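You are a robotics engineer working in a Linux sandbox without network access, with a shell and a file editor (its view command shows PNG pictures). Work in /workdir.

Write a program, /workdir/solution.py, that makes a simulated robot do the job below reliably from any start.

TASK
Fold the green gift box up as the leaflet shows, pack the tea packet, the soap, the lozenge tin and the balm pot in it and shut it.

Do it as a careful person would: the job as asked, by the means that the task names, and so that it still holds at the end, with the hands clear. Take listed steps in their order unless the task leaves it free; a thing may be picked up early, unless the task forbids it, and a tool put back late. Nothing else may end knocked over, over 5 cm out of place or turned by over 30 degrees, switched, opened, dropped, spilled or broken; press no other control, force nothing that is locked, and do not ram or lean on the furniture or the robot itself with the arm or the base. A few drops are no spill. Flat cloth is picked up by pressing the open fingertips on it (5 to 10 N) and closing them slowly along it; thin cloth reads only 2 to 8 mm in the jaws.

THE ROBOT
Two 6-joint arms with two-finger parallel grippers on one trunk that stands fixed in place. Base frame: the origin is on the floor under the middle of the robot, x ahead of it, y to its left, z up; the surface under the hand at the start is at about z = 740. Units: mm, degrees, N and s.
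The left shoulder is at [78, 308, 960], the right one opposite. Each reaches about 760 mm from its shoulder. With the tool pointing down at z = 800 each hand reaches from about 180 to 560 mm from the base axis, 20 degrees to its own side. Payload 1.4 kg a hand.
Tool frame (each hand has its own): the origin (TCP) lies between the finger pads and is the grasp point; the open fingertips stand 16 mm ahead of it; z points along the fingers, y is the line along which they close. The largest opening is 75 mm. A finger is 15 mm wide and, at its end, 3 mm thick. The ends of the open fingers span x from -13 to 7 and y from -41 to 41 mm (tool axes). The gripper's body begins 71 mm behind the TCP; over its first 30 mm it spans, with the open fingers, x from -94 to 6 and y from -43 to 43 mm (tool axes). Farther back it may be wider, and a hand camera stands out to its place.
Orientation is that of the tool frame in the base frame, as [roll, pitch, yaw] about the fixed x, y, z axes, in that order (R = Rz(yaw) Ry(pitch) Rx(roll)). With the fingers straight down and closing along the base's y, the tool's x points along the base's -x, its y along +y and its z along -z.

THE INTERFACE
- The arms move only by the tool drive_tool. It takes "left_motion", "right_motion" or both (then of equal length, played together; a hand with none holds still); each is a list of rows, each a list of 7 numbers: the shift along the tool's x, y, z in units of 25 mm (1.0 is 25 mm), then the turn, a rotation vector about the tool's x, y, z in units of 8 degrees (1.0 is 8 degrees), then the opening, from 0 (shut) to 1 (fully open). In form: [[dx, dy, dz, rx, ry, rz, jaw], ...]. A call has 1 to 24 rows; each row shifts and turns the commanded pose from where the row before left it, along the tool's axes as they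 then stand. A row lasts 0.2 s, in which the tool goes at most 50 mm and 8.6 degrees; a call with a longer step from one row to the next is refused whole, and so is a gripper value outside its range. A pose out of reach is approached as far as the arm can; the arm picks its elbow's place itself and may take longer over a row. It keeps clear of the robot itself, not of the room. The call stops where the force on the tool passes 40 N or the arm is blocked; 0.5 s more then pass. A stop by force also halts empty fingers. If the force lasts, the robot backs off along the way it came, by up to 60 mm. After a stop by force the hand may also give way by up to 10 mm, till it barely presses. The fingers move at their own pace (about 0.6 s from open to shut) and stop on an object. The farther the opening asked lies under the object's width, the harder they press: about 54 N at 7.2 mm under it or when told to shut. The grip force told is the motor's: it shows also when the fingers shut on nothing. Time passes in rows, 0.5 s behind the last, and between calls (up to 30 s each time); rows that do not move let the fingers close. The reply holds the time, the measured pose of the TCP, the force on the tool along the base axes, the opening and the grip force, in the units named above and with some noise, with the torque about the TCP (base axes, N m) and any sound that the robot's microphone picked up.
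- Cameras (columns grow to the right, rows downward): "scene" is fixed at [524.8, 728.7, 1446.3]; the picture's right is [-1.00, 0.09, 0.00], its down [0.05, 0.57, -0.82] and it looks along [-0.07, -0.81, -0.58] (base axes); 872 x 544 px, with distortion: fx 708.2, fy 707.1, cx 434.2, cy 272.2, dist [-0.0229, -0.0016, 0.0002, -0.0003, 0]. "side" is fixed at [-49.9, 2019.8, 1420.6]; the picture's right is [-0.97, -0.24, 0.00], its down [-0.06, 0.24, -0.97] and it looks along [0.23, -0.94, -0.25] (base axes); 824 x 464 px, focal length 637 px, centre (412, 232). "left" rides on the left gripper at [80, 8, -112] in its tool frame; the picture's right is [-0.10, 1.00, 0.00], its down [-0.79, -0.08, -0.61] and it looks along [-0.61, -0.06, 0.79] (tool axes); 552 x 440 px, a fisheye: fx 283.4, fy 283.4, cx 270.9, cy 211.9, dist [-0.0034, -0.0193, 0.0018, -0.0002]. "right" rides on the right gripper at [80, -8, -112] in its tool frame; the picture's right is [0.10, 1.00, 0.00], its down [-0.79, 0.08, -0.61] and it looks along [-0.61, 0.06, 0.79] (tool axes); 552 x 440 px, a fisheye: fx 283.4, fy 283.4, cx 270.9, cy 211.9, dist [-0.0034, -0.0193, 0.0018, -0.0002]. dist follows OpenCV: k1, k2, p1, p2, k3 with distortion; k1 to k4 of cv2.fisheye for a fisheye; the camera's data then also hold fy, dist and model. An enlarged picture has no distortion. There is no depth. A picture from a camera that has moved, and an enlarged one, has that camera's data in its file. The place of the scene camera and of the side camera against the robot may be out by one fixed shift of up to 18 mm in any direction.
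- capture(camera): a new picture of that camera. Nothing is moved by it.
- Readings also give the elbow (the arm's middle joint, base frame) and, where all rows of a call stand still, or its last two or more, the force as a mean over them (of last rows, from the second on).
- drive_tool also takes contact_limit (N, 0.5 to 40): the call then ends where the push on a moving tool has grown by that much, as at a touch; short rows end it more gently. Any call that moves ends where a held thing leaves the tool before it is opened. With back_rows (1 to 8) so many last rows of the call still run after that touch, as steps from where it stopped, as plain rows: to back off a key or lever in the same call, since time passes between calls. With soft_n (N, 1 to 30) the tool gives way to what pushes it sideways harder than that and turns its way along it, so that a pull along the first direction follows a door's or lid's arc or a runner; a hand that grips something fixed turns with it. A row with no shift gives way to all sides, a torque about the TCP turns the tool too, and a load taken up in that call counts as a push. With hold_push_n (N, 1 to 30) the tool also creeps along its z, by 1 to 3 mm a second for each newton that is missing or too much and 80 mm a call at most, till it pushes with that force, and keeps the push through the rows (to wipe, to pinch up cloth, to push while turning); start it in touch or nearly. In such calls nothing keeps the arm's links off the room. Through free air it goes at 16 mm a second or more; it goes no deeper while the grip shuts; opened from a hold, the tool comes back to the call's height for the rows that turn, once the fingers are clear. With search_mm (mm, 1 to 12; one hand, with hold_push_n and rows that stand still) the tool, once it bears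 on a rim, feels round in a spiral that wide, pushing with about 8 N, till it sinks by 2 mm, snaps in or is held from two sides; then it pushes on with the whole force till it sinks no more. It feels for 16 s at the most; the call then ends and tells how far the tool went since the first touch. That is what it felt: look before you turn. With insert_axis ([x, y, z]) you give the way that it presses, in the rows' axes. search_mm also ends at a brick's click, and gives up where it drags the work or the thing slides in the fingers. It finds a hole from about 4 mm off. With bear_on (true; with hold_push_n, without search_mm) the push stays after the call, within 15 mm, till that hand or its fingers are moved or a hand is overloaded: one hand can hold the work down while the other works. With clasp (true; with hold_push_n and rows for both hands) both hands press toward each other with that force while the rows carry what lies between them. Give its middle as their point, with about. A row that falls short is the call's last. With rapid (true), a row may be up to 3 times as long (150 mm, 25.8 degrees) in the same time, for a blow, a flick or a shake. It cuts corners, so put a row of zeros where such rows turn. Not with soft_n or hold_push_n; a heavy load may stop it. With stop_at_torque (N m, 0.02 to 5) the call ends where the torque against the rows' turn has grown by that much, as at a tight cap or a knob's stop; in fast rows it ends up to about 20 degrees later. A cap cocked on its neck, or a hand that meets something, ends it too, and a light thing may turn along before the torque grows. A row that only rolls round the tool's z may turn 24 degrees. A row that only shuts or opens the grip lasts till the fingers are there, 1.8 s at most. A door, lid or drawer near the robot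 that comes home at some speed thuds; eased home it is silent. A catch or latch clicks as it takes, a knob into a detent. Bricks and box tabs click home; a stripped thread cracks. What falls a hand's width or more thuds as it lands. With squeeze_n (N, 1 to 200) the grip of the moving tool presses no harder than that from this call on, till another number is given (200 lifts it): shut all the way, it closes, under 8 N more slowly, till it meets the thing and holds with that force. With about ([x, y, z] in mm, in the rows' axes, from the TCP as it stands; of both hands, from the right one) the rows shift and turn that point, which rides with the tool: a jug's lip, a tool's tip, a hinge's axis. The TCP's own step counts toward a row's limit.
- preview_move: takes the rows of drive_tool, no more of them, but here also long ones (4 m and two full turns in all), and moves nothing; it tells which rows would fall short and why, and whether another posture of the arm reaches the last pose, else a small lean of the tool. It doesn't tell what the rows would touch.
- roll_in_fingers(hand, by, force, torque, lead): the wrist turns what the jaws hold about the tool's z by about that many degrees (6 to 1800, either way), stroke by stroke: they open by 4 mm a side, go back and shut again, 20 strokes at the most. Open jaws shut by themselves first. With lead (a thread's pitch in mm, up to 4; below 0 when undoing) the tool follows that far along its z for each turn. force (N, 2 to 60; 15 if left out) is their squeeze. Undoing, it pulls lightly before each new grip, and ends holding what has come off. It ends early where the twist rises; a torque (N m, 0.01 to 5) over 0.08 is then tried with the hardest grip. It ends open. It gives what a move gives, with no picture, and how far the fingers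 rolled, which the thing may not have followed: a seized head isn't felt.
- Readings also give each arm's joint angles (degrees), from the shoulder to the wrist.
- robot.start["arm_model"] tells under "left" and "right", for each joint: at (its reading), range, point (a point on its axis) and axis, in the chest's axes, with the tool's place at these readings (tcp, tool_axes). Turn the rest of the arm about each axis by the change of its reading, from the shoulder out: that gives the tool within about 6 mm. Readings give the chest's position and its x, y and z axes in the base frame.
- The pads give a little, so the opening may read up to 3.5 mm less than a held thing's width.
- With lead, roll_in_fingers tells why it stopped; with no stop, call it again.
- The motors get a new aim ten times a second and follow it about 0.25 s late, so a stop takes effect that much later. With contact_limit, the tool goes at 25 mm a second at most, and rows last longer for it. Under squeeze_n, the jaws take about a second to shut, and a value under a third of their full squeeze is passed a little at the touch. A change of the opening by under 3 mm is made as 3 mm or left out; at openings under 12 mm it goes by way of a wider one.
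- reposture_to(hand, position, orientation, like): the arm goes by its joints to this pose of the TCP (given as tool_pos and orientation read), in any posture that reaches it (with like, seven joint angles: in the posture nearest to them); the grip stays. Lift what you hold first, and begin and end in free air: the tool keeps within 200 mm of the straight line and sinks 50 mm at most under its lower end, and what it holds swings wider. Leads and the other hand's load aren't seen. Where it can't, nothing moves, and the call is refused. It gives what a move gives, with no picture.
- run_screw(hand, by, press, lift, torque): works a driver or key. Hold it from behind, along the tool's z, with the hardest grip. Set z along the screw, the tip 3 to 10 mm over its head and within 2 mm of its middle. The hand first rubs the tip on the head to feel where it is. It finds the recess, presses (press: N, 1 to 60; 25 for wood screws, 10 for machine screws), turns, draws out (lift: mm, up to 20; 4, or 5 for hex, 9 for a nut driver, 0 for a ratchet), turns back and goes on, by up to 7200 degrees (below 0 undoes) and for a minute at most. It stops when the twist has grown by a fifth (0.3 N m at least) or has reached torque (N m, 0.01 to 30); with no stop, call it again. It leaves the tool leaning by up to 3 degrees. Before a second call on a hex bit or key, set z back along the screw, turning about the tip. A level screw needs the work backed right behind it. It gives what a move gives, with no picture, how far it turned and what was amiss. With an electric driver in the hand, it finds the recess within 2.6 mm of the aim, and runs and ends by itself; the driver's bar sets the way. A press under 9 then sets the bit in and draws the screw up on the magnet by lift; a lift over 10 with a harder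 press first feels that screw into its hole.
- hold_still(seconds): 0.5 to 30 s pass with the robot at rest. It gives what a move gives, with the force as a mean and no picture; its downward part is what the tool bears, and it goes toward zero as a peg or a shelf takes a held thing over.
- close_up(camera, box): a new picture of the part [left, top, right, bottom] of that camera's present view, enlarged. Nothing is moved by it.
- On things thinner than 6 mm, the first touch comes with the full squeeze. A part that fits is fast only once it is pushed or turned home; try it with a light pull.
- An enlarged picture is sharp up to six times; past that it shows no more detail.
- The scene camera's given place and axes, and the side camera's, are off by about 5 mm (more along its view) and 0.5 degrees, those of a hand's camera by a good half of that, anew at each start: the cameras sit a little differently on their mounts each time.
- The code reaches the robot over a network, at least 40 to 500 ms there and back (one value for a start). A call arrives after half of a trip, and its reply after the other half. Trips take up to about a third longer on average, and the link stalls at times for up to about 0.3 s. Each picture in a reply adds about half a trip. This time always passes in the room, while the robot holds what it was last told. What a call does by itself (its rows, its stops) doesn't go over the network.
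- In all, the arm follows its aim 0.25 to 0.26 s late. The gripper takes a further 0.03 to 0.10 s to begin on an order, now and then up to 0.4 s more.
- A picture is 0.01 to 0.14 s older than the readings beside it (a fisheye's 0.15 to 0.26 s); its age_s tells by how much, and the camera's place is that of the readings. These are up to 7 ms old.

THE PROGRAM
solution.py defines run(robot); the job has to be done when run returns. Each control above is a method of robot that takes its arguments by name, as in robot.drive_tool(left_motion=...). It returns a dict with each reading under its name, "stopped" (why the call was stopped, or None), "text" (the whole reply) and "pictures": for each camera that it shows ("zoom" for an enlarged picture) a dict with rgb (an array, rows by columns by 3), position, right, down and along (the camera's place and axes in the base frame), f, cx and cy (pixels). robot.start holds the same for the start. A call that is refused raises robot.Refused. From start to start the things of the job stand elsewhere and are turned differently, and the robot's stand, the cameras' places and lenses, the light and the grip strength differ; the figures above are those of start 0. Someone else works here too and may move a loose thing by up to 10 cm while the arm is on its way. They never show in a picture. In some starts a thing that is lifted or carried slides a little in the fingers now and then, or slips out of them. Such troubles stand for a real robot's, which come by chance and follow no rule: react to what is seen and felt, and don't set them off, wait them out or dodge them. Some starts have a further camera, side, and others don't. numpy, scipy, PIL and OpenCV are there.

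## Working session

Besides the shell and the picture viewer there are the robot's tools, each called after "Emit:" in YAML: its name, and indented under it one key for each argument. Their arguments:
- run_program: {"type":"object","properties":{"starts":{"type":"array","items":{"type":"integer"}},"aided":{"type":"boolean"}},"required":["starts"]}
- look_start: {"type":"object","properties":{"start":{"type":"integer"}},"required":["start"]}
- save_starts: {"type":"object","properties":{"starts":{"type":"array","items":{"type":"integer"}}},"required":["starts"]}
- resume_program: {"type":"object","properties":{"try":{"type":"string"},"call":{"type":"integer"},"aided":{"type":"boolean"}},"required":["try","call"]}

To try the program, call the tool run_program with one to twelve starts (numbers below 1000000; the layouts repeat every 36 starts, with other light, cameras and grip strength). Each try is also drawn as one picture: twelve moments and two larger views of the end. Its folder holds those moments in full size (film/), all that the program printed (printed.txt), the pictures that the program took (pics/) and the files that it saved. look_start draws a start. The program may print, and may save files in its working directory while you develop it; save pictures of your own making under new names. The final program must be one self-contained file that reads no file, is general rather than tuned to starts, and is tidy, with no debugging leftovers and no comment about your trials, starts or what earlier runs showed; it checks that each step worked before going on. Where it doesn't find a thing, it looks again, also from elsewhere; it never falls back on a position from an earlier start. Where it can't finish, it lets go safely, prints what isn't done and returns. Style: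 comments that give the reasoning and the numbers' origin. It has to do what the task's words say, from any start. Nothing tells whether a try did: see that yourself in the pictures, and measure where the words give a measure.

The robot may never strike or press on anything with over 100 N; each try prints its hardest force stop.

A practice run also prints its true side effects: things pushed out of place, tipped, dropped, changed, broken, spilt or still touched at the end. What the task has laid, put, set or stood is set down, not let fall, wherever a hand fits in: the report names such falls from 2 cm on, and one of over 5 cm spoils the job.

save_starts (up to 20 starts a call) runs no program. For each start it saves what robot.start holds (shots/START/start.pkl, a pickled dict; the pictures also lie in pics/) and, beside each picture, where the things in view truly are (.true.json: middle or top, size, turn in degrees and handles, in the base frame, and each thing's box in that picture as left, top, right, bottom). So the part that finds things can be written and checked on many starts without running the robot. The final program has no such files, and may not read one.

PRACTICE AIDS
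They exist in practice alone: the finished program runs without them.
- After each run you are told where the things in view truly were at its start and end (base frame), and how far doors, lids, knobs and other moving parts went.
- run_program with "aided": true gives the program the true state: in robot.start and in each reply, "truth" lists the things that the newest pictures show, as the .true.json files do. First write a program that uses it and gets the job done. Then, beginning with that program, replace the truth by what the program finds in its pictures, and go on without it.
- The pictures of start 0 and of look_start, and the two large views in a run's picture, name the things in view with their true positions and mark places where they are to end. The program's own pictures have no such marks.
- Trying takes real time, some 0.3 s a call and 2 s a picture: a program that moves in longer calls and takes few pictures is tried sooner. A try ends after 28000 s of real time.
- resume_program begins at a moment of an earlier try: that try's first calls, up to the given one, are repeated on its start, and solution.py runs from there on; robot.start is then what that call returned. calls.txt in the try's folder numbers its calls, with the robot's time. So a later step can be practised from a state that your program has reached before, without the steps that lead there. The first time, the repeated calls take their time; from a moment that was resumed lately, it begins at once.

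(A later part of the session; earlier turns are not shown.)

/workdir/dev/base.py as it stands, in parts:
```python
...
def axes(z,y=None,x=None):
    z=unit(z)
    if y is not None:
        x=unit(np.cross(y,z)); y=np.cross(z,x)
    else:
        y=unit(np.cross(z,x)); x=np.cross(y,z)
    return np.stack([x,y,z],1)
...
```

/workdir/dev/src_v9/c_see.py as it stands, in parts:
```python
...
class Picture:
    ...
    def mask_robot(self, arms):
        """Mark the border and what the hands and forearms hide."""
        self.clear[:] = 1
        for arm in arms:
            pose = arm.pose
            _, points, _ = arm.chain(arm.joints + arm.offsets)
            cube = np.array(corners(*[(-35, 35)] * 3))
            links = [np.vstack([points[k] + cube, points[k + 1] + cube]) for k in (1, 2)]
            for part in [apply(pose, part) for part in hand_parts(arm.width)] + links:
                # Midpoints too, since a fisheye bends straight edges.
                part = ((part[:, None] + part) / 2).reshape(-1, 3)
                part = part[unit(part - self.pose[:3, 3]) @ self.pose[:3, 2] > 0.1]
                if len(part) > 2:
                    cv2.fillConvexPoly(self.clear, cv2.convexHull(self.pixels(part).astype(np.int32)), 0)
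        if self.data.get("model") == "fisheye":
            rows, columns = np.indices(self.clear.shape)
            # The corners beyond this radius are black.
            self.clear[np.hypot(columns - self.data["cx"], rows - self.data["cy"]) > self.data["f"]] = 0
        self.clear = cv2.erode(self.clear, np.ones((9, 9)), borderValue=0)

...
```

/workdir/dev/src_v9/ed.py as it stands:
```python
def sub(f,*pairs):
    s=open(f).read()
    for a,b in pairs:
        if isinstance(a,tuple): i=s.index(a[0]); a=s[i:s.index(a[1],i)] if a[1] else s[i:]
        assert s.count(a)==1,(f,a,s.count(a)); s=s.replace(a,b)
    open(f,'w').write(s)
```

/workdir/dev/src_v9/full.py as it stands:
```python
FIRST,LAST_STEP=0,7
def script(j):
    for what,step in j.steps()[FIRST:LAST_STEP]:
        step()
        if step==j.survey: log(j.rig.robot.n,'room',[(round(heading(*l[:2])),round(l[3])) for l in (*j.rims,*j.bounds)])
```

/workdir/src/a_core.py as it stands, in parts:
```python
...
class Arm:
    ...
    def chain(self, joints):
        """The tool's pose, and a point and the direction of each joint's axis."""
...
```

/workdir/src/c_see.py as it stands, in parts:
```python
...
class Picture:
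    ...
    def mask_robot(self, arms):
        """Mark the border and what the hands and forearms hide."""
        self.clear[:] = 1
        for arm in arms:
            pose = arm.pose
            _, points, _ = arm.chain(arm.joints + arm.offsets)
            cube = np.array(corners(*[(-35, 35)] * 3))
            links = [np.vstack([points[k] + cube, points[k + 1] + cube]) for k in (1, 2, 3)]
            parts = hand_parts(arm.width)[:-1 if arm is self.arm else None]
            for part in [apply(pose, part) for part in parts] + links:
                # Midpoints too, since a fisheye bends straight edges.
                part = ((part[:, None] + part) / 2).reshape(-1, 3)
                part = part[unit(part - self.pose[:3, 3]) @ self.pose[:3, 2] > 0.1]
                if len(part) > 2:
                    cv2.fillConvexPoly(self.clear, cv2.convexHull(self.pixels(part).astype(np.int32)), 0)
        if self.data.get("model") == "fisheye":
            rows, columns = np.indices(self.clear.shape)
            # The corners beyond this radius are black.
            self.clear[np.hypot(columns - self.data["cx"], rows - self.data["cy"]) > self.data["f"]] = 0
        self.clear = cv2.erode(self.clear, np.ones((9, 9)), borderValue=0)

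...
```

View /tmp/a.png

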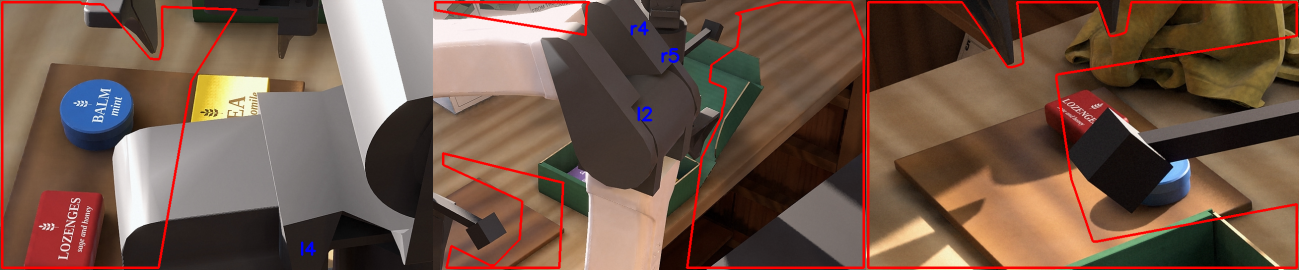

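```bash
cd /workdir/src; python3 - <<'E'
from ed import sub
sub('c_see.py',("for k in (1, 2, 3)]\n","for k in (1, 2)]\n            links.append(np.vstack([points[4] + s * axes[4] + cube for s in (-45, 45)]))   # the wrist's motor\n"),
("            _, points, _ = arm.chain(arm.joints + arm.offsets)\n            cube","            _, points, axes = arm.chain(arm.joints + arm.offsets)\n            cube"))
E
python3 t23.py | cut -c1-600; python3 t20.py 076 | cut -c1-900; HARD=1 timeout 500 python3 t9.py 076_start8 | tail -8 | cut -c1-600; ./mk full.py
```

```text
140 mean [-0.8  0.2  1.2] sd [2.3 1.1 3.6]
073.69/0688l 3,0,20; 073.69/0692l 4,2,20; 073.71/0527l 3,-1,20; 073.71/0531l 3,0,20; 076.91/0635l -7,-0,0; 076.91/0638l -8,1,0
076.82/21s 380 0.41/0.35 [3 0 0]; 076.91/21t 380 0.00/0.18 None; 
t 34 true [23.9 40.2 67.2] false [21.3 26.7 28.8] err [2.3 0.5 0.3] level 0 0
s 34 true [40.9 51.5 74.6] false [35.2 41.4 42.9] err [3.4 1.1 0.6] level 1 0
l 42 true [35.6 41.1 61.4] false [13.1 23.9 42.9] err [4.6 0.8 0.6] level 1 0
b 31 true [34.4 48.8 67.7] false [17.2 20.8 22.3] err [3.2 0.  1.5] level 3 0
076.80/894 FAIL  PLACE; 076.80/938 FAIL  PLACE; 076.80/954 tuc:-33 ; 076.80/984 FAIL  PLACE; 076.82/302 inn:-11 ; 076.83/79 rbe:12 ; 076.83/117 rbe:12 ; 076.83/682 tuc:-17 ; 076.84/356 inn:-13 ; 076.84/647 tuc:-26 ; 076.85/662 tuc:-20 ; 
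 247 mean err 0.739 share 0.898 113 s
```

Emit:
run_program:
  starts: [56,68,86,87,88,89,90,93,94,95,96,97]
  aided: true

```text
start 56: the program ran to its end; ended at 628 s after 397 calls; force stops 0; side effects: none; picture: runs/081_start56/film.png
truly, at the start (base frame, mm): green gift box middle [286.0, -210.0, 741.0], turned -178.0 degrees; tea packet middle [242.0, 127.0, 758.0], turned -115.0 degrees; green gift box inside top [286.0, -212.0, 742.0], turned -178.0 degrees; soap middle [285.0, 213.0, 758.0], turned -115.0 degrees; lozenge tin middle [360.0, 175.0, 757.0], turned -115.0 degrees; balm pot middle [317.0, 90.0, 757.0], turned -117.0 degrees; goods board middle [301.0, 151.0, 744.0], turned -117.0 degrees; green gift box wall top middle [282.0, -83.0, 741.0], turned to -0.0 degrees (shut 90.0, open 0.0); green gift box front wall middle [283.0, -110.0, 741.0], turned to -0.0 degrees (shut 90.0, open 0.0); green gift box inner wall middle [282.0, -56.0, 741.0], turned to -0.0 degrees (shut 90.0, open 0.0); yellow t-shirt middle [532.0, 212.0, 774.0], its own corners (two of the hem, then the upper outer ends) [[471.0, 215.0, 742.0], [529.0, 215.0, 741.0], [557.0, 116.0, 741.0], [495.0, 286.0, 741.0]], the middle of its top edge [614.0, 190.0, 742.0], 19% lying open; green gift box right front ear middle [173.0, -111.0, 741.0], turned to -0.0 degrees (shut 90.0, open 0.0); green gift box left front ear middle [393.0, -105.0, 741.0], turned to -0.0 degrees (shut 90.0, open 0.0); green gift box right side middle [175.0, -213.0, 741.0], turned to 0.0 degrees (shut 90.0, open 0.0); green gift box left side middle [397.0, -207.0, 741.0], turned to 0.0 degrees (shut 90.0, open 0.0); green gift box back wall middle [289.0, -310.0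, 741.0], turned to -0.0 degrees (shut 90.0, open 0.0)
truly, at the end (base frame, mm): green gift box middle [326.0, -365.0, 741.0], turned 168.0 degrees; tea packet middle [242.0, 127.0, 758.0], turned -115.0 degrees; green gift box inside top [326.0, -366.0, 743.0], turned 168.0 degrees; soap middle [285.0, 213.0, 758.0], turned -115.0 degrees; lozenge tin middle [360.0, 175.0, 757.0], turned -115.0 degrees; balm pot middle [317.0, 90.0, 757.0], turned -117.0 degrees; green gift box inner wall middle [358.0, -217.0, 753.0], turned to 27.3 degrees (shut 90.0, open 0.0); green gift box wall top middle [353.0, -240.0, 741.0], turned to 1.0 degrees (shut 90.0, open 0.0); green gift box front wall middle [348.0, -267.0, 741.0], turned to -0.0 degrees (shut 90.0, open 0.0); green gift box left front ear middle [399.0, -306.0, 767.0], turned to 90.6 degrees (shut 90.0, open 0.0); green gift box right front ear middle [285.0, -280.0, 767.0], turned to 87.7 degrees (shut 90.0, open 0.0); green gift box left side middle [412.0, -383.0, 766.0], turned to 86.8 degrees (shut 90.0, open 0.0); green gift box right side middle [241.0, -346.0, 766.0], turned to 87.3 degrees (shut 90.0, open 0.0); leaflet middle [563.0, -320.0, 873.0], turned -92.0 degrees; green gift box left back ear middle [370.0, -448.0, 767.0], turned to 91.5 degrees (shut 90.0, open 0.0); green gift box right back ear middle [251.0, -422.0, 767.0], turned to 92.0 degrees (shut 90.0, open 0.0)
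truly, parts that move: green gift box wall top turns from 90 (shut) to 0 (open) degrees: -0 at the start, -0 to 11.5 on the way, 1 at the end; green gift box front wall turns from 90 (shut) to 0 (open) degrees: -0 at the start, -0.2 to 0.2 on the way, -0 at the end; green gift box inner wall turns from 90 (shut) to 0 (open) degrees: -0 at the start, -0 to 53.6 on the way, 27.3 at the end; green gift box right front ear turns from 90 (shut) to 0 (open) degrees: -0 at the start, -23 to 159.6 on the way, 87.7 at the end; green gift box left front ear turns from 90 (shut) to 0 (open) degrees: -0 at the start, -17.4 to 162.7 on the way, 90.6 at the end; green gift box right side turns from 90 (shut) to 0 (open) degrees: 0 at the start, 0 to 148.4 on the way, 87.3 at the end; green gift box left side turns from 90 (shut) to 0 (open) degrees: 0 at the start, 0 to 145.9 on the way, 86.8 at the end; green gift box back wall turns from 90 (shut) to 0 (open) degrees: -0 at the start, -0.3 to 0.2 on the way, -0 at the end

start 68: the program ran to its end; ended at 509 s after 326 calls; force stops 0; side effects: none; picture: runs/081_start68/film.png
truly, at the start (base frame, mm): green gift box middle [309.0, -162.0, 741.0], turned 110.0 degrees; tea packet middle [485.0, 75.0, 758.0], turned -139.0 degrees; green gift box inside top [307.0, -163.0, 742.0], turned 110.0 degrees; soap middle [560.0, 135.0, 758.0], turned -139.0 degrees; lozenge tin middle [612.0, 69.0, 757.0], turned -139.0 degrees; balm pot middle [538.0, 9.0, 757.0], turned -141.0 degrees; green gift box front wall middle [403.0, -128.0, 741.0], turned to -0.0 degrees (shut 90.0, open 0.0); green gift box wall top middle [428.0, -118.0, 741.0], turned to -0.0 degrees (shut 90.0, open 0.0); green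 gift box left side middle [347.0, -266.0, 741.0], turned to 0.0 degrees (shut 90.0, open 0.0); green gift box left front ear middle [443.0, -231.0, 741.0], turned to -0.0 degrees (shut 90.0, open 0.0); green gift box inner wall middle [453.0, -109.0, 741.0], turned to -0.0 degrees (shut 90.0, open 0.0); green gift box back wall middle [215.0, -197.0, 741.0], turned to -0.0 degrees (shut 90.0, open 0.0); green gift box right side middle [270.0, -58.0, 741.0], turned to 0.0 degrees (shut 90.0, open 0.0); green gift box right front ear middle [366.0, -23.0, 741.0], turned to -0.0 degrees (shut 90.0, open 0.0); green gift box left back ear middle [254.0, -300.0, 741.0], turned to 0.0 degrees (shut 90.0, open 0.0); green gift box right back ear middle [177.0, -93.0, 741.0], turned to 0.0 degrees (shut 90.0, open 0.0)
truly, at the end (base frame, mm): green gift box middle [255.0, -154.0, 741.0], turned 135.0 degrees; tea packet middle [485.0, 75.0, 758.0], turned -139.0 degrees; green gift box inside top [254.0, -155.0, 743.0], turned 135.0 degrees; soap middle [560.0, 135.0, 758.0], turned -139.0 degrees; lozenge tin middle [612.0, 69.0, 757.0], turned -139.0 degrees; balm pot middle [538.0, 9.0, 757.0], turned -141.0 degrees; green gift box right back ear middle [162.0, -160.0, 767.0], turned to 95.8 degrees (shut 90.0, open 0.0); green gift box left back ear middle [248.0, -249.0, 768.0], turned to 91.2 degrees (shut 90.0, open 0.0); green gift box back wall middle [184.0, -225.0, 741.0], turned to 0.0 degrees (shut 90.0, open 0.0); green gift box right side middle [193.0, -92.0, 766.0], turned to 85.3 degrees (shut 90.0, open 0.0); green gift box left side middle [318.0, -217.0, 766.0], turned to 84.3 degrees (shut 90.0, open 0.0); green gift box right front ear middle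 [266.0, -61.0, 768.0], turned to 88.0 degrees (shut 90.0, open 0.0); green gift box left front ear middle [349.0, -145.0, 768.0], turned to 89.9 degrees (shut 90.0, open 0.0); green gift box lid middle [117.0, -292.0, 741.0], turned to -0.0 degrees (shut 90.0, open 0.0); green gift box right lid wing middle [43.0, -223.0, 741.0], turned to 0.1 degrees (shut 90.0, open 0.0); green gift box front wall middle [326.0, -84.0, 741.0], turned to -0.0 degrees (shut 90.0, open 0.0)
truly, parts that move: green gift box front wall turns from 90 (shut) to 0 (open) degrees: -0 at the start, -0.4 to 0.5 on the way, -0 at the end; green gift box wall top turns from 90 (shut) to 0 (open) degrees: -0 at the start, -0 to 6.8 on the way, 0.5 at the end; green gift box left side turns from 90 (shut) to 0 (open) degrees: 0 at the start, 0 to 142.3 on the way, 84.3 at the end; green gift box left front ear turns from 90 (shut) to 0 (open) degrees: -0 at the start, -13.4 to 160.5 on the way, 89.9 at the end; green gift box inner wall turns from 90 (shut) to 0 (open) degrees: -0 at the start, -0 to 37.7 on the way, 13.7 at the end; green gift box back wall turns from 90 (shut) to 0 (open) degrees: -0 at the start, -0.6 to 0.5 on the way, 0 at the end; green gift box right side turns from 90 (shut) to 0 (open) degrees: 0 at the start, 0 to 144.5 on the way, 85.3 at the end; green gift box right front ear turns from 90 (shut) to 0 (open) degrees: -0 at the start, -20 to 157.7 on the way, 88 at the end

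start 86: the program ran to its end; ended at 1175 s after 756 calls; force stops 1, the hardest at 40 N; side effects: none; picture: runs/081_start86/film.png
truly, at the start (base frame, mm): green gift box middle [493.0, -234.0, 741.0], turned 163.0 degrees; tea packet middle [427.0, 47.0, 758.0], turned -85.0 degrees; green gift box inside top [493.0, -235.0, 742.0], turned 163.0 degrees; soap middle [422.0, 143.0, 758.0], turned -85.0 degrees; lozenge tin middle [506.0, 147.0, 757.0], turned -85.0 degrees; balm pot middle [511.0, 51.0, 757.0], turned -87.0 degrees; green gift box right side middle [387.0, -201.0, 741.0], turned to 0.0 degrees (shut 90.0, open 0.0); green gift box right front ear middle [418.0, -104.0, 741.0], turned to -0.0 degrees (shut 90.0, open 0.0); green gift box right back ear middle [358.0, -296.0, 741.0], turned to 0.0 degrees (shut 90.0, open 0.0); green gift box front wall middle [523.0, -139.0, 741.0], turned to -0.0 degrees (shut 90.0, open 0.0); green gift box back wall middle [463.0, -330.0, 741.0], turned to -0.0 degrees (shut 90.0, open 0.0); green gift box wall top middle [531.0, -113.0, 741.0], turned to -0.0 degrees (shut 90.0, open 0.0); green gift box inner wall middle [539.0, -87.0, 741.0], turned to -0.0 degrees (shut 90.0, open 0.0); green gift box right lid wing middle [338.0, -394.0, 741.0], turned to 0.0 degrees (shut 90.0, open 0.0); green gift box lid middle [435.0, -421.0, 741.0], turned to -0.0 degrees (shut 90.0, open 0.0); green gift box left side middle [599.0, -267.0, 741.0], turned to -0.0 degrees (shut 90.0, open 0.0)
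truly, at the end (base frame, mm): green gift box middle [421.0, -100.0, 741.0], turned -173.0 degrees; tea packet middle [397.0, -136.0, 752.0], turned -173.0 degrees; green gift box inside top [421.0, -101.0, 742.0], turned -173.0 degrees; soap middle [454.0, -73.0, 752.0], turned -173.0 degrees; lozenge tin middle [385.0, -79.0, 751.0], turned 7.0 degrees; balm pot middle [466.0, -128.0, 752.0], turned -122.0 degrees; green gift box right back ear middle [371.0, -179.0, 766.0], turned to 89.7 degrees (shut 90.0, open 0.0); green gift box back wall middle [431.0, -175.0, 766.0], turned to 88.1 degrees (shut 90.0, open 0.0); green gift box left back ear middle [490.0, -164.0, 766.0], turned to 90.3 degrees (shut 90.0, open 0.0); green gift box right lid wing middle [342.0, -113.0, 768.0], turned to 96.2 degrees (shut 90.0, open 0.0); green gift box right side middle [335.0, -111.0, 766.0], turned to 89.6 degrees (shut 90.0, open 0.0); green gift box lid middle [422.0, -105.0, 787.0], turned to 94.4 degrees (shut 90.0, open 0.0); goods board middle [466.0, 97.0, 744.0], turned -87.0 degrees; green gift box left lid wing middle [501.0, -93.0, 768.0], turned to 95.5 degrees (shut 90.0, open 0.0); green gift box left side middle [507.0, -89.0, 766.0], turned to 89.6 degrees (shut 90.0, open 0.0); green gift box right front ear middle [355.0, -35.0, 766.0], turned to 89.6 degrees (shut 90.0, open 0.0)
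truly, parts that move: green gift box right side turns from 90 (shut) to 0 (open) degrees: 0 at the start, 0 to 140.2 on the way, 89.6 at the end; green gift box right front ear turns from 90 (shut) to 0 (open) degrees: -0 at the start, -9 to 159.7 on the way, 89.6 at the end; green gift box right back ear turns from 90 (shut) to 0 (open) degrees: 0 at the start, -9 to 161.1 on the way, 89.7 at the end; green gift box front wall turns from 90 (shut) to 0 (open) degrees: -0 at the start, -0.1 to 99.9 on the way, 89.4 at the end; green gift box back wall turns from 90 (shut) to 0 (open) degrees: -0 at the start, -0.7 to 90.5 on the way, 88.1 at the end; green gift box wall top turns from 90 (shut) to 0 (open) degrees: -0 at the start, -0 to 103.8 on the way, 84.6 at the end; green gift box inner wall turns from 90 (shut) to 0 (open) degrees: -0 at the start, -0.2 to 108.2 on the way, 94.6 at the end; green gift box right lid wing turns from 90 (shut) to 0 (open) degrees: 0 at the start, 0 to 172 on the way, 96.2 at the end

start 87: the program ran to its end; ended at 1189 s after 699 calls; force stops 0; side effects: none; picture: runs/081_start87/film.png
truly, at the start (base frame, mm): green gift box middle [417.0, -201.0, 741.0], turned 164.0 degrees; tea packet middle [387.0, 77.0, 758.0], turned -92.0 degrees; green gift box inside top [417.0, -203.0, 742.0], turned 164.0 degrees; soap middle [394.0, 173.0, 758.0], turned -92.0 degrees; lozenge tin middle [478.0, 167.0, 757.0], turned -92.0 degrees; balm pot middle [471.0, 71.0, 757.0], turned -94.0 degrees; green gift box right side middle [311.0, -171.0, 741.0], turned to -0.0 degrees (shut 90.0, open 0.0); green gift box right front ear middle [339.0, -73.0, 741.0], turned to -0.0 degrees (shut 90.0, open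 0.0); goods board middle [433.0, 122.0, 744.0], turned -94.0 degrees; green gift box front wall middle [445.0, -105.0, 741.0], turned to -0.0 degrees (shut 90.0, open 0.0); green gift box right back ear middle [283.0, -266.0, 741.0], turned to 0.0 degrees (shut 90.0, open 0.0); green gift box wall top middle [452.0, -79.0, 741.0], turned to -0.0 degrees (shut 90.0, open 0.0); green gift box inner wall middle [460.0, -53.0, 741.0], turned to -0.0 degrees (shut 90.0, open 0.0); green gift box back wall middle [389.0, -297.0, 741.0], turned to -0.0 degrees (shut 90.0, open 0.0); green gift box left side middle [523.0, -232.0, 741.0], turned to -0.0 degrees (shut 90.0, open 0.0); green gift box left front ear middle [551.0, -134.0, 741.0], turned to -0.0 degrees (shut 90.0, open 0.0)
truly, at the end (base frame, mm): green gift box middle [440.0, -90.0, 741.0], turned -180.0 degrees; tea packet middle [413.0, -121.0, 752.0], turned -180.0 degrees; green gift box inside top [440.0, -92.0, 742.0], turned -180.0 degrees; soap middle [482.0, -69.0, 752.0], turned -180.0 degrees; lozenge tin middle [405.0, -64.0, 751.0], turned 0.0 degrees; balm pot middle [480.0, -126.0, 752.0], turned -139.0 degrees; green gift box right back ear middle [380.0, -163.0, 765.0], turned to 89.4 degrees (shut 90.0, open 0.0); goods board middle [432.0, 121.0, 744.0], turned -94.0 degrees; green gift box back wall middle [440.0, -167.0, 766.0], turned to 87.6 degrees (shut 90.0, open 0.0); green gift box left back ear middle [500.0, -163.0, 766.0], turned to 89.6 degrees (shut 90.0, open 0.0); green gift box right lid wing middle [360.0, -94.0, 768.0], turned to 97.0 degrees (shut 90.0, open 0.0); green gift box right side middle [353.0, -90.0, 766.0], turned to 89.9 degrees (shut 90.0, open 0.0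); green gift box lid middle [440.0, -97.0, 787.0], turned to 94.9 degrees (shut 90.0, open 0.0); yellow t-shirt middle [653.0, 219.0, 774.0], its own corners (two of the hem, then the upper outer ends) [[592.0, 214.0, 742.0], [649.0, 222.0, 741.0], [691.0, 127.0, 741.0], [606.0, 287.0, 741.0]], the middle of its top edge [737.0, 209.0, 742.0], 19% lying open; green gift box right front ear middle [383.0, -18.0, 765.0], turned to 89.6 degrees (shut 90.0, open 0.0); green gift box wall top middle [440.0, -17.0, 790.0], turned to 85.6 degrees (shut 90.0, open 0.0)
truly, parts that move: green gift box right side turns from 90 (shut) to 0 (open) degrees: -0 at the start, -0 to 141.7 on the way, 89.9 at the end; green gift box right front ear turns from 90 (shut) to 0 (open) degrees: -0 at the start, -12.2 to 159.8 on the way, 89.6 at the end; green gift box front wall turns from 90 (shut) to 0 (open) degrees: -0 at the start, -0.1 to 100.4 on the way, 89.4 at the end; green gift box right back ear turns from 90 (shut) to 0 (open) degrees: 0 at the start, -12.1 to 158.7 on the way, 89.4 at the end; green gift box wall top turns from 90 (shut) to 0 (open) degrees: -0 at the start, -0 to 109.4 on the way, 85.6 at the end; green gift box inner wall turns from 90 (shut) to 0 (open) degrees: -0 at the start, -0 to 107.1 on the way, 93.6 at the end; green gift box back wall turns from 90 (shut) to 0 (open) degrees: -0 at the start, -0.5 to 90.5 on the way, 87.6 at the end; green gift box left side turns from 90 (shut) to 0 (open) degrees: -0 at the start, -0 to 141.8 on the way, 89.6 at the end

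start 88: the program ran to its end; ended at 1038 s after 682 calls; force stops 0; side effects: none; picture: runs/081_start88/film.png
truly, at the start (base frame, mm): green gift box middle [469.0, -185.0, 741.0], turned -158.0 degrees; tea packet middle [438.0, 74.0, 758.0], turned -92.0 degrees; green gift box inside top [469.0, -186.0, 742.0], turned -158.0 degrees; soap middle [444.0, 170.0, 758.0], turned -92.0 degrees; lozenge tin middle [528.0, 165.0, 757.0], turned -92.0 degrees; balm pot middle [522.0, 69.0, 757.0], turned -94.0 degrees; green gift box right front ear middle [329.0, -131.0, 741.0], turned to -0.0 degrees (shut 90.0, open 0.0); green gift box right side middle [366.0, -226.0, 741.0], turned to 0.0 degrees (shut 90.0, open 0.0); green gift box front wall middle [432.0, -92.0, 741.0], turned to -0.0 degrees (shut 90.0, open 0.0); green gift box wall top middle [422.0, -67.0, 741.0], turned to -0.0 degrees (shut 90.0, open 0.0); green gift box inner wall middle [412.0, -42.0, 741.0], turned to -0.0 degrees (shut 90.0, open 0.0); goods board middle [483.0, 119.0, 744.0], turned -94.0 degrees; green gift box right back ear middle [403.0, -318.0, 741.0], turned to 0.0 degrees (shut 90.0, open 0.0); green gift box back wall middle [506.0, -278.0, 741.0], turned to -0.0 degrees (shut 90.0, open 0.0); green gift box left front ear middle [534.0, -49.0, 741.0], turned to -0.0 degrees (shut 90.0, open 0.0); green gift box left side middle [572.0, -144.0, 741.0], turned to 0.0 degrees (shut 90.0, open 0.0)
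truly, at the end (base frame, mm): green gift box middle [400.0, -94.0, 741.0], turned 178.0 degrees; tea packet middle [371.0, -125.0, 752.0], turned 178.0 degrees; green gift box inside top [400.0, -95.0, 742.0], turned 178.0 degrees; soap middle [437.0, -69.0, 752.0], turned -2.0 degrees; lozenge tin middle [364.0, -65.0, 751.0], turned -3.0 degrees; balm pot middle [435.0, -131.0, 752.0], turned -138.0 degrees; green gift box right back ear middle [338.0, -164.0, 766.0], turned to 90.0 degrees (shut 90.0, open 0.0); green gift box back wall middle [397.0, -170.0, 766.0], turned to 88.4 degrees (shut 90.0, open 0.0); goods board middle [483.0, 119.0, 744.0], turned -94.0 degrees; green gift box left back ear middle [457.0, -168.0, 766.0], turned to 90.2 degrees (shut 90.0, open 0.0); green gift box right lid wing middle [320.0, -94.0, 768.0], turned to 96.1 degrees (shut 90.0, open 0.0); green gift box right side middle [314.0, -90.0, 766.0], turned to 89.5 degrees (shut 90.0, open 0.0); green gift box lid middle [400.0, -99.0, 787.0], turned to 94.1 degrees (shut 90.0, open 0.0); green gift box right front ear middle [346.0, -19.0, 766.0], turned to 89.6 degrees (shut 90.0, open 0.0); green gift box wall top middle [403.0, -21.0, 790.0], turned to 84.5 degrees (shut 90.0, open 0.0); green gift box front wall middle [403.0, -18.0, 766.0], turned to 89.5 degrees (shut 90.0, open 0.0)
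truly, parts that move: green gift box right front ear turns from 90 (shut) to 0 (open) degrees: -0 at the start, -20.5 to 160 on the way, 89.6 at the end; green gift box right side turns from 90 (shut) to 0 (open) degrees: 0 at the start, 0 to 144.7 on the way, 89.5 at the end; green gift box front wall turns from 90 (shut) to 0 (open) degrees: -0 at the start, -0.1 to 103.9 on the way, 89.5 at the end; green gift box wall top turns from 90 (shut) to 0 (open) degrees: -0 at the start, -0 to 103.8 on the way, 84.5 at the end; green gift box inner wall turns from 90 (shut) to 0 (open) degrees: -0 at the start, -0.1 to 108.5 on the way, 95.7 at the end; green gift box right back ear turns from 90 (shut) to 0 (open) degrees: 0 at the start, -20.4 to 160.5 on the way, 90 at the end; green gift box back wall turns from 90 (shut) to 0 (open) degrees: -0 at the start, -0.7 to 90.5 on the way, 88.4 at the end; green gift box left front ear turns from 90 (shut) to 0 (open) degrees: -0 at the start, -25.2 to 162.6 on the way, 89.6 at the end

start 89: the program ran to its end; ended at 1003 s after 623 calls; force stops 0; side effects: none; picture: runs/081_start89/film.png
truly, at the start (base frame, mm): green gift box middle [394.0, -249.0, 741.0], turned 165.0 degrees; tea packet middle [430.0, 21.0, 758.0], turned -86.0 degrees; green gift box inside top [394.0, -250.0, 742.0], turned 165.0 degrees; soap middle [427.0, 117.0, 758.0], turned -86.0 degrees; lozenge tin middle [511.0, 119.0, 757.0], turned -86.0 degrees; balm pot middle [514.0, 23.0, 757.0], turned -88.0 degrees; green gift box right side middle [288.0, -219.0, 741.0], turned to -0.0 degrees (shut 90.0, open 0.0); green gift box right front ear middle [315.0, -121.0, 741.0], turned to -0.0 degrees (shut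 90.0, open 0.0); green gift box front wall middle [421.0, -152.0, 741.0], turned to -0.0 degrees (shut 90.0, open 0.0); green gift box wall top middle [428.0, -126.0, 741.0], turned to -0.0 degrees (shut 90.0, open 0.0); green gift box right back ear middle [261.0, -315.0, 741.0], turned to 0.0 degrees (shut 90.0, open 0.0); green gift box back wall middle [367.0, -345.0, 741.0], turned to -0.0 degrees (shut 90.0, open 0.0); green gift box inner wall middle [435.0, -101.0, 741.0], turned to -0.0 degrees (shut 90.0, open 0.0); goods board middle [470.0, 70.0, 744.0], turned -88.0 degrees; green gift box left side middle [501.0, -278.0, 741.0], turned to 0.0 degrees (shut 90.0, open 0.0); green gift box left front ear middle [528.0, -180.0, 741.0], turned to -0.0 degrees (shut 90.0, open 0.0)
truly, at the end (base frame, mm): green gift box middle [403.0, -151.0, 741.0], turned 176.0 degrees; tea packet middle [378.0, -180.0, 752.0], turned 176.0 degrees; green gift box inside top [403.0, -152.0, 742.0], turned 176.0 degrees; soap middle [443.0, -131.0, 752.0], turned 175.0 degrees; lozenge tin middle [369.0, -120.0, 751.0], turned -4.0 degrees; balm pot middle [441.0, -188.0, 752.0], turned -123.0 degrees; green gift box right back ear middle [338.0, -219.0, 766.0], turned to 90.3 degrees (shut 90.0, open 0.0); green gift box back wall middle [398.0, -227.0, 766.0], turned to 88.3 degrees (shut 90.0, open 0.0); green gift box left back ear middle [458.0, -227.0, 766.0], turned to 90.7 degrees (shut 90.0, open 0.0); green gift box right lid wing middle [323.0, -149.0, 768.0], turned to 96.7 degrees (shut 90.0, open 0.0); green gift box lid middle [402.0, -157.0, 787.0], turned to 94.3 degrees (shut 90.0, open 0.0); green gift box right side middle [317.0, -145.0, 766.0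], turned to 89.6 degrees (shut 90.0, open 0.0); green gift box left lid wing middle [483.0, -160.0, 768.0], turned to 96.2 degrees (shut 90.0, open 0.0); green gift box left side middle [489.0, -157.0, 766.0], turned to 89.6 degrees (shut 90.0, open 0.0); goods board middle [470.0, 70.0, 744.0], turned -88.0 degrees; green gift box wall top middle [408.0, -78.0, 790.0], turned to 83.8 degrees (shut 90.0, open 0.0)
truly, parts that move: green gift box right side turns from 90 (shut) to 0 (open) degrees: -0 at the start, -0 to 141.7 on the way, 89.6 at the end; green gift box right front ear turns from 90 (shut) to 0 (open) degrees: -0 at the start, -12.2 to 160.8 on the way, 89.6 at the end; green gift box front wall turns from 90 (shut) to 0 (open) degrees: -0 at the start, -0.1 to 90.6 on the way, 89.4 at the end; green gift box wall top turns from 90 (shut) to 0 (open) degrees: -0 at the start, -0 to 100.6 on the way, 83.8 at the end; green gift box right back ear turns from 90 (shut) to 0 (open) degrees: 0 at the start, -12.1 to 160.5 on the way, 90.3 at the end; green gift box back wall turns from 90 (shut) to 0 (open) degrees: -0 at the start, -0.7 to 90.5 on the way, 88.3 at the end; green gift box inner wall turns from 90 (shut) to 0 (open) degrees: -0 at the start, -0.1 to 108.3 on the way, 95.4 at the end; green gift box left side turns from 90 (shut) to 0 (open) degrees: 0 at the start, 0 to 142.2 on the way, 89.6 at the end

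start 90: the program ran to its end; ended at 1190 s after 681 calls; force stops 0; side effects: none; picture: runs/081_start90/film.png
truly, at the start (base frame, mm): green gift box middle [368.0, -257.0, 741.0], turned 171.0 degrees; tea packet middle [430.0, 7.0, 758.0], turned -98.0 degrees; green gift box inside top [368.0, -259.0, 742.0], turned 171.0 degrees; soap middle [448.0, 101.0, 758.0], turned -98.0 degrees; lozenge tin middle [530.0, 86.0, 757.0], turned -98.0 degrees; balm pot middle [513.0, -8.0, 757.0], turned -100.0 degrees; green gift box right side middle [259.0, -239.0, 741.0], turned to -0.0 degrees (shut 90.0, open 0.0); green gift box front wall middle [384.0, -159.0, 741.0], turned to -0.0 degrees (shut 90.0, open 0.0); green gift box right front ear middle [275.0, -139.0, 741.0], turned to -0.0 degrees (shut 90.0, open 0.0); green gift box right back ear middle [243.0, -338.0, 741.0], turned to 0.0 degrees (shut 90.0, open 0.0); green gift box back wall middle [352.0, -356.0, 741.0], turned to -0.0 degrees (shut 90.0, open 0.0); green gift box wall top middle [388.0, -132.0, 741.0], turned to -0.0 degrees (shut 90.0, open 0.0); green gift box inner wall middle [393.0, -106.0, 741.0], turned to -0.0 degrees (shut 90.0, open 0.0); green gift box left side middle [477.0, -275.0, 741.0], turned to -0.0 degrees (shut 90.0, open 0.0); green gift box left front ear middle [493.0, -175.0, 741.0], turned to -0.0 degrees (shut 90.0, open 0.0); green gift box left back ear middle [461.0, -373.0, 741.0], turned to 0.0 degrees (shut 90.0, open 0.0)
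truly, at the end (base frame, mm): green gift box middle [387.0, -153.0, 741.0], turned 178.0 degrees; tea packet middle [359.0, -184.0, 752.0], turned 177.0 degrees; green gift box inside top [387.0, -155.0, 742.0], turned 178.0 degrees; soap middle [427.0, -131.0, 752.0], turned 178.0 degrees; lozenge tin middle [352.0, -127.0, 751.0], turned -2.0 degrees; balm pot middle [425.0, -189.0, 752.0], turned -132.0 degrees; green gift box right back ear middle [325.0, -224.0, 765.0], turned to 90.2 degrees (shut 90.0, open 0.0); green gift box back wall middle [385.0, -230.0, 766.0], turned to 87.6 degrees (shut 90.0, open 0.0); green gift box left back ear middle [445.0, -228.0, 766.0], turned to 90.2 degrees (shut 90.0, open 0.0); green gift box lid middle [387.0, -160.0, 788.0], turned to 94.0 degrees (shut 90.0, open 0.0); green gift box right lid wing middle [307.0, -155.0, 769.0], turned to 96.4 degrees (shut 90.0, open 0.0); green gift box right side middle [301.0, -151.0, 766.0], turned to 90.1 degrees (shut 90.0, open 0.0); green gift box left lid wing middle [468.0, -159.0, 769.0], turned to 95.3 degrees (shut 90.0, open 0.0); green gift box left side middle [474.0, -156.0, 766.0], turned to 89.6 degrees (shut 90.0, open 0.0); green gift box wall top middle [389.0, -80.0, 790.0], turned to 84.8 degrees (shut 90.0, open 0.0); green gift box right front ear middle [332.0, -79.0, 765.0], turned to 89.6 degrees (shut 90.0, open 0.0)
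truly, parts that move: green gift box right side turns from 90 (shut) to 0 (open) degrees: -0 at the start, -0 to 144.8 on the way, 90.1 at the end; green gift box front wall turns from 90 (shut) to 0 (open) degrees: -0 at the start, -0.2 to 96.8 on the way, 89.4 at the end; green gift box right front ear turns from 90 (shut) to 0 (open) degrees: -0 at the start, -14.6 to 159.4 on the way, 89.6 at the end; green gift box right back ear turns from 90 (shut) to 0 (open) degrees: 0 at the start, -14.5 to 160.2 on the way, 90.2 at the end; green gift box back wall turns from 90 (shut) to 0 (open) degrees: -0 at the start, -0.4 to 90.5 on the way, 87.6 at the end; green gift box wall top turns from 90 (shut) to 0 (open) degrees: -0 at the start, -0 to 103.8 on the way, 84.8 at the end; green gift box inner wall turns from 90 (shut) to 0 (open) degrees: -0 at the start, -0 to 108.9 on the way, 94.4 at the end; green gift box left side turns from 90 (shut) to 0 (open) degrees: -0 at the start, -0 to 144.7 on the way, 89.6 at the end

start 93: the program ran to its end; ended at 1326 s after 679 calls; force stops 0; side effects: none; picture: runs/081_start93/film.png
truly, at the start (base frame, mm): green gift box middle [465.0, -195.0, 741.0], turned 159.0 degrees; tea packet middle [421.0, 52.0, 758.0], turned -83.0 degrees; green gift box inside top [464.0, -197.0, 742.0], turned 159.0 degrees; soap middle [412.0, 148.0, 758.0], turned -83.0 degrees; lozenge tin middle [496.0, 155.0, 757.0], turned -83.0 degrees; balm pot middle [505.0, 59.0, 757.0], turned -85.0 degrees; goods board middle [459.0, 104.0, 744.0], turned -85.0 degrees; green gift box right side middle [361.0, -156.0, 741.0], turned to 0.0 degrees (shut 90.0, open 0.0); green gift box right back ear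 middle [326.0, -249.0, 741.0], turned to 0.0 degrees (shut 90.0, open 0.0); green gift box right front ear middle [398.0, -61.0, 741.0], turned to -0.0 degrees (shut 90.0, open 0.0); green gift box right lid wing middle [299.0, -345.0, 741.0], turned to 0.0 degrees (shut 90.0, open 0.0); green gift box back wall middle [429.0, -289.0, 741.0], turned to -0.0 degrees (shut 90.0, open 0.0); green gift box inner wall middle [520.0, -52.0, 741.0], turned to -0.0 degrees (shut 90.0, open 0.0); green gift box front wall middle [501.0, -102.0, 741.0], turned to -0.0 degrees (shut 90.0, open 0.0); green gift box wall top middle [510.0, -77.0, 741.0], turned to -0.0 degrees (shut 90.0, open 0.0); green gift box lid middle [395.0, -378.0, 741.0], turned to 0.0 degrees (shut 90.0, open 0.0)
truly, at the end (base frame, mm): green gift box middle [376.0, -119.0, 741.0], turned 179.0 degrees; tea packet middle [350.0, -149.0, 752.0], turned 179.0 degrees; green gift box inside top [376.0, -121.0, 742.0], turned 179.0 degrees; soap middle [412.0, -96.0, 752.0], turned -1.0 degrees; lozenge tin middle [341.0, -92.0, 751.0], turned 1.0 degrees; balm pot middle [416.0, -155.0, 752.0], turned -117.0 degrees; green gift box right back ear middle [315.0, -191.0, 765.0], turned to 89.5 degrees (shut 90.0, open 0.0); green gift box back wall middle [375.0, -196.0, 766.0], turned to 87.7 degrees (shut 90.0, open 0.0); green gift box left back ear middle [435.0, -193.0, 766.0], turned to 90.0 degrees (shut 90.0, open 0.0); green gift box lid middle [376.0, -125.0, 787.0], turned to 94.8 degrees (shut 90.0, open 0.0); green gift box right lid wing middle [296.0, -122.0, 768.0], turned to 98.3 degrees (shut 90.0, open 0.0); goods board middle [459.0, 103.0, 744.0], turned -85.0 degrees; green gift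 box right side middle [289.0, -118.0, 766.0], turned to 89.7 degrees (shut 90.0, open 0.0); green gift box left lid wing middle [455.0, -124.0, 768.0], turned to 98.0 degrees (shut 90.0, open 0.0); green gift box left side middle [462.0, -121.0, 766.0], turned to 89.6 degrees (shut 90.0, open 0.0); green gift box wall top middle [377.0, -46.0, 790.0], turned to 82.3 degrees (shut 90.0, open 0.0)
truly, parts that move: green gift box right side turns from 90 (shut) to 0 (open) degrees: 0 at the start, 0 to 139.8 on the way, 89.7 at the end; green gift box right back ear turns from 90 (shut) to 0 (open) degrees: 0 at the start, -8.1 to 161 on the way, 89.5 at the end; green gift box right front ear turns from 90 (shut) to 0 (open) degrees: -0 at the start, -8.2 to 160 on the way, 89.6 at the end; green gift box right lid wing turns from 90 (shut) to 0 (open) degrees: 0 at the start, 0 to 172 on the way, 98.3 at the end; green gift box back wall turns from 90 (shut) to 0 (open) degrees: -0 at the start, -0.5 to 90.5 on the way, 87.7 at the end; green gift box inner wall turns from 90 (shut) to 0 (open) degrees: -0 at the start, -0 to 108.4 on the way, 96.9 at the end; green gift box front wall turns from 90 (shut) to 0 (open) degrees: -0 at the start, -0.1 to 95.7 on the way, 89.5 at the end; green gift box wall top turns from 90 (shut) to 0 (open) degrees: -0 at the start, -0 to 101.1 on the way, 82.3 at the end

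start 94: the program ran to its end; ended at 1070 s after 708 calls; force stops 0; side effects: none; picture: runs/081_start94/film.png
truly, at the start (base frame, mm): green gift box middle [503.0, -239.0, 741.0], turned -146.0 degrees; tea packet middle [466.0, 39.0, 758.0], turned -94.0 degrees; green gift box inside top [504.0, -240.0, 742.0], turned -146.0 degrees; soap middle [476.0, 135.0, 758.0], turned -94.0 degrees; lozenge tin middle [560.0, 126.0, 757.0], turned -94.0 degrees; balm pot middle [550.0, 31.0, 757.0], turned -96.0 degrees; green gift box right front ear middle [354.0, -215.0, 741.0], turned to -0.0 degrees (shut 90.0, open 0.0); green gift box inner wall middle [417.0, -111.0, 741.0], turned to -0.0 degrees (shut 90.0, open 0.0); green gift box wall top middle [432.0, -133.0, 741.0], turned to -0.0 degrees (shut 90.0, open 0.0); goods board middle [513.0, 83.0, 744.0], turned -96.0 degrees; green gift box front wall middle [447.0, -155.0, 741.0], turned to -0.0 degrees (shut 90.0, open 0.0); green gift box right side middle [411.0, -300.0, 741.0], turned to 0.0 degrees (shut 90.0, open 0.0); green gift box left front ear middle [538.0, -92.0, 741.0], turned to -0.0 degrees (shut 90.0, open 0.0); green gift box right back ear middle [466.0, -382.0, 741.0], turned to 0.0 degrees (shut 90.0, open 0.0); green gift box left side middle [595.0, -177.0, 741.0], turned to 0.0 degrees (shut 90.0, open 0.0); green gift box back wall middle [558.0, -322.0, 741.0], turned to -0.0 degrees (shut 90.0, open 0.0)
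truly, at the end (base frame, mm): green gift box middle [432.0, -119.0, 741.0], turned -177.0 degrees; tea packet middle [404.0, -153.0, 752.0], turned -177.0 degrees; green gift box inside top [432.0, -121.0, 742.0], turned -177.0 degrees; soap middle [469.0, -95.0, 752.0], turned 2.0 degrees; lozenge tin middle [395.0, -94.0, 751.0], turned 3.0 degrees; balm pot middle [469.0, -150.0, 752.0], turned -120.0 degrees; green gift box right back ear middle [376.0, -195.0, 765.0], turned to 89.6 degrees (shut 90.0, open 0.0); green gift box back wall middle [436.0, -196.0, 766.0], turned to 87.7 degrees (shut 90.0, open 0.0); green gift box right lid wing middle [352.0, -127.0, 768.0], turned to 96.3 degrees (shut 90.0, open 0.0); green gift box left back ear middle [495.0, -189.0, 765.0], turned to 89.7 degrees (shut 90.0, open 0.0); green gift box right side middle [345.0, -124.0, 766.0], turned to 89.6 degrees (shut 90.0, open 0.0); green gift box lid middle [432.0, -125.0, 787.0], turned to 94.9 degrees (shut 90.0, open 0.0); goods board middle [513.0, 82.0, 744.0], turned -96.0 degrees; green gift box left lid wing middle [512.0, -119.0, 768.0], turned to 95.9 degrees (shut 90.0, open 0.0); green gift box left side middle [518.0, -115.0, 766.0], turned to 89.6 degrees (shut 90.0, open 0.0); green gift box right front ear middle [371.0, -49.0, 766.0], turned to 89.6 degrees (shut 90.0, open 0.0)
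truly, parts that move: green gift box right front ear turns from 90 (shut) to 0 (open) degrees: -0 at the start, -7.6 to 161.6 on the way, 89.6 at the end; green gift box inner wall turns from 90 (shut) to 0 (open) degrees: -0 at the start, -0 to 106.5 on the way, 95.2 at the end; green gift box wall top turns from 90 (shut) to 0 (open) degrees: -0 at the start, -0 to 100.8 on the way, 83.9 at the end; green gift box front wall turns from 90 (shut) to 0 (open) degrees: -0 at the start, -0.1 to 104.4 on the way, 89.5 at the end; green gift box right side turns from 90 (shut) to 0 (open) degrees: 0 at the start, 0 to 139.6 on the way, 89.6 at the end; green gift box left front ear turns from 90 (shut) to 0 (open) degrees: -0 at the start, -21.4 to 162.8 on the way, 89.6 at the end; green gift box right back ear turns from 90 (shut) to 0 (open) degrees: 0 at the start, -7.6 to 160.1 on the way, 89.6 at the end; green gift box left side turns from 90 (shut) to 0 (open) degrees: 0 at the start, 0 to 147.6 on the way, 89.6 at the end

start 95: the program ran to its end; ended at 1165 s after 664 calls; force stops 0; side effects: none; picture: runs/081_start95/film.png
truly, at the start (base frame, mm): green gift box middle [466.0, -237.0, 741.0], turned 171.0 degrees; tea packet middle [422.0, 7.0, 758.0], turned -91.0 degrees; green gift box inside top [466.0, -239.0, 742.0], turned 171.0 degrees; soap middle [428.0, 103.0, 758.0], turned -91.0 degrees; lozenge tin middle [512.0, 98.0, 757.0], turned -91.0 degrees; balm pot middle [506.0, 2.0, 757.0], turned -93.0 degrees; green gift box right front ear middle [374.0, -119.0, 741.0], turned to -0.0 degrees (shut 90.0, open 0.0); green gift box right side middle [357.0, -219.0, 741.0], turned to 0.0 degrees (shut 90.0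, open 0.0); green gift box right back ear middle [341.0, -317.0, 741.0], turned to 0.0 degrees (shut 90.0, open 0.0); green gift box front wall middle [482.0, -138.0, 741.0], turned to -0.0 degrees (shut 90.0, open 0.0); green gift box wall top middle [487.0, -112.0, 741.0], turned to -0.0 degrees (shut 90.0, open 0.0); green gift box inner wall middle [491.0, -85.0, 741.0], turned to -0.0 degrees (shut 90.0, open 0.0); green gift box back wall middle [450.0, -336.0, 741.0], turned to -0.0 degrees (shut 90.0, open 0.0); goods board middle [467.0, 52.0, 744.0], turned -93.0 degrees; green gift box right lid wing middle [334.0, -417.0, 741.0], turned to 0.0 degrees (shut 90.0, open 0.0); green gift box left front ear middle [591.0, -155.0, 741.0], turned to -0.0 degrees (shut 90.0, open 0.0)
truly, at the end (base frame, mm): green gift box middle [379.0, -150.0, 741.0], turned -179.0 degrees; tea packet middle [352.0, -184.0, 752.0], turned -179.0 degrees; green gift box inside top [379.0, -152.0, 742.0], turned -179.0 degrees; soap middle [415.0, -127.0, 752.0], turned -179.0 degrees; lozenge tin middle [345.0, -125.0, 751.0], turned 0.0 degrees; balm pot middle [418.0, -184.0, 752.0], turned -122.0 degrees; green gift box right back ear middle [321.0, -224.0, 765.0], turned to 89.5 degrees (shut 90.0, open 0.0); green gift box back wall middle [381.0, -227.0, 766.0], turned to 87.7 degrees (shut 90.0, open 0.0); green gift box left back ear middle [440.0, -222.0, 765.0], turned to 89.6 degrees (shut 90.0, open 0.0); green gift box right lid wing middle [300.0, -156.0, 768.0], turned to 97.5 degrees (shut 90.0, open 0.0); green gift box lid middle [380.0, -157.0, 787.0], turned to 94.9 degrees (shut 90.0, open 0.0); green gift box right side middle [293.0, -152.0, 766.0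], turned to 89.8 degrees (shut 90.0, open 0.0); green gift box left lid wing middle [459.0, -153.0, 768.0], turned to 96.9 degrees (shut 90.0, open 0.0); green gift box left side middle [466.0, -149.0, 766.0], turned to 89.6 degrees (shut 90.0, open 0.0); green gift box wall top middle [378.0, -77.0, 790.0], turned to 84.8 degrees (shut 90.0, open 0.0); green gift box right front ear middle [321.0, -78.0, 766.0], turned to 89.6 degrees (shut 90.0, open 0.0)
truly, parts that move: green gift box right front ear turns from 90 (shut) to 0 (open) degrees: -0 at the start, -16.9 to 160.7 on the way, 89.6 at the end; green gift box right side turns from 90 (shut) to 0 (open) degrees: 0 at the start, 0 to 144.5 on the way, 89.8 at the end; green gift box right back ear turns from 90 (shut) to 0 (open) degrees: 0 at the start, -16.9 to 161.4 on the way, 89.5 at the end; green gift box front wall turns from 90 (shut) to 0 (open) degrees: -0 at the start, -0.1 to 103.7 on the way, 89.5 at the end; green gift box wall top turns from 90 (shut) to 0 (open) degrees: -0 at the start, -0 to 101 on the way, 84.8 at the end; green gift box inner wall turns from 90 (shut) to 0 (open) degrees: -0 at the start, -0 to 108.5 on the way, 95.7 at the end; green gift box back wall turns from 90 (shut) to 0 (open) degrees: -0 at the start, -0.3 to 90.5 on the way, 87.7 at the end; green gift box right lid wing turns from 90 (shut) to 0 (open) degrees: 0 at the start, 0 to 172 on the way, 97.5 at the end

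start 96: the program ran to its end; ended at 1254 s after 734 calls; force stops 0; side effects: none; picture: runs/081_start96/film.png
truly, at the start (base frame, mm): green gift box middle [485.0, -245.0, 741.0], turned -158.0 degrees; tea packet middle [447.0, 50.0, 758.0], turned -92.0 degrees; green gift box inside top [485.0, -246.0, 742.0], turned -158.0 degrees; soap middle [453.0, 146.0, 758.0], turned -92.0 degrees; lozenge tin middle [537.0, 140.0, 757.0], turned -92.0 degrees; balm pot middle [531.0, 45.0, 757.0], turned -94.0 degrees; green gift box right front ear middle [344.0, -192.0, 741.0], turned to -0.0 degrees (shut 90.0, open 0.0); green gift box right side middle [382.0, -287.0, 741.0], turned to 0.0 degrees (shut 90.0, open 0.0); green gift box front wall middle [447.0, -152.0, 741.0], turned to -0.0 degrees (shut 90.0, open 0.0); green gift box wall top middle [437.0, -127.0, 741.0], turned to -0.0 degrees (shut 90.0, open 0.0); green gift box inner wall middle [427.0, -102.0, 741.0], turned to -0.0 degrees (shut 90.0, open 0.0); green gift box right back ear middle [420.0, -378.0, 741.0], turned to 0.0 degrees (shut 90.0, open 0.0); green gift box back wall middle [522.0, -337.0, 741.0], turned to -0.0 degrees (shut 90.0, open 0.0); green gift box left front ear middle [548.0, -109.0, 741.0], turned to -0.0 degrees (shut 90.0, open 0.0); green gift box left side middle [587.0, -203.0, 741.0], turned to 0.0 degrees (shut 90.0, open 0.0); green gift box right lid wing middle [466.0, -467.0, 741.0], turned to 0.0 degrees (shut 90.0, open 0.0)
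truly, at the end (base frame, mm): green gift box middle [416.0, -109.0, 741.0], turned -177.0 degrees; tea packet middle [394.0, -141.0, 752.0], turned -177.0 degrees; green gift box inside top [416.0, -111.0, 742.0], turned -177.0 degrees; soap middle [451.0, -83.0, 752.0], turned 3.0 degrees; lozenge tin middle [375.0, -83.0, 751.0], turned 3.0 degrees; balm pot middle [458.0, -141.0, 752.0], turned -125.0 degrees; green gift box right back ear middle [360.0, -185.0, 765.0], turned to 89.8 degrees (shut 90.0, open 0.0); green gift box back wall middle [420.0, -186.0, 766.0], turned to 87.6 degrees (shut 90.0, open 0.0); green gift box left back ear middle [480.0, -179.0, 765.0], turned to 89.6 degrees (shut 90.0, open 0.0); green gift box right lid wing middle [336.0, -117.0, 768.0], turned to 96.5 degrees (shut 90.0, open 0.0); green gift box right side middle [330.0, -114.0, 766.0], turned to 89.8 degrees (shut 90.0, open 0.0); green gift box lid middle [417.0, -115.0, 787.0], turned to 94.7 degrees (shut 90.0, open 0.0); goods board middle [492.0, 95.0, 744.0], turned -93.0 degrees; green gift box left lid wing middle [497.0, -109.0, 768.0], turned to 95.9 degrees (shut 90.0, open 0.0); green gift box left side middle [503.0, -105.0, 766.0], turned to 89.6 degrees (shut 90.0, open 0.0); green gift box right front ear middle [356.0, -39.0, 765.0], turned to 89.6 degrees (shut 90.0, open 0.0)
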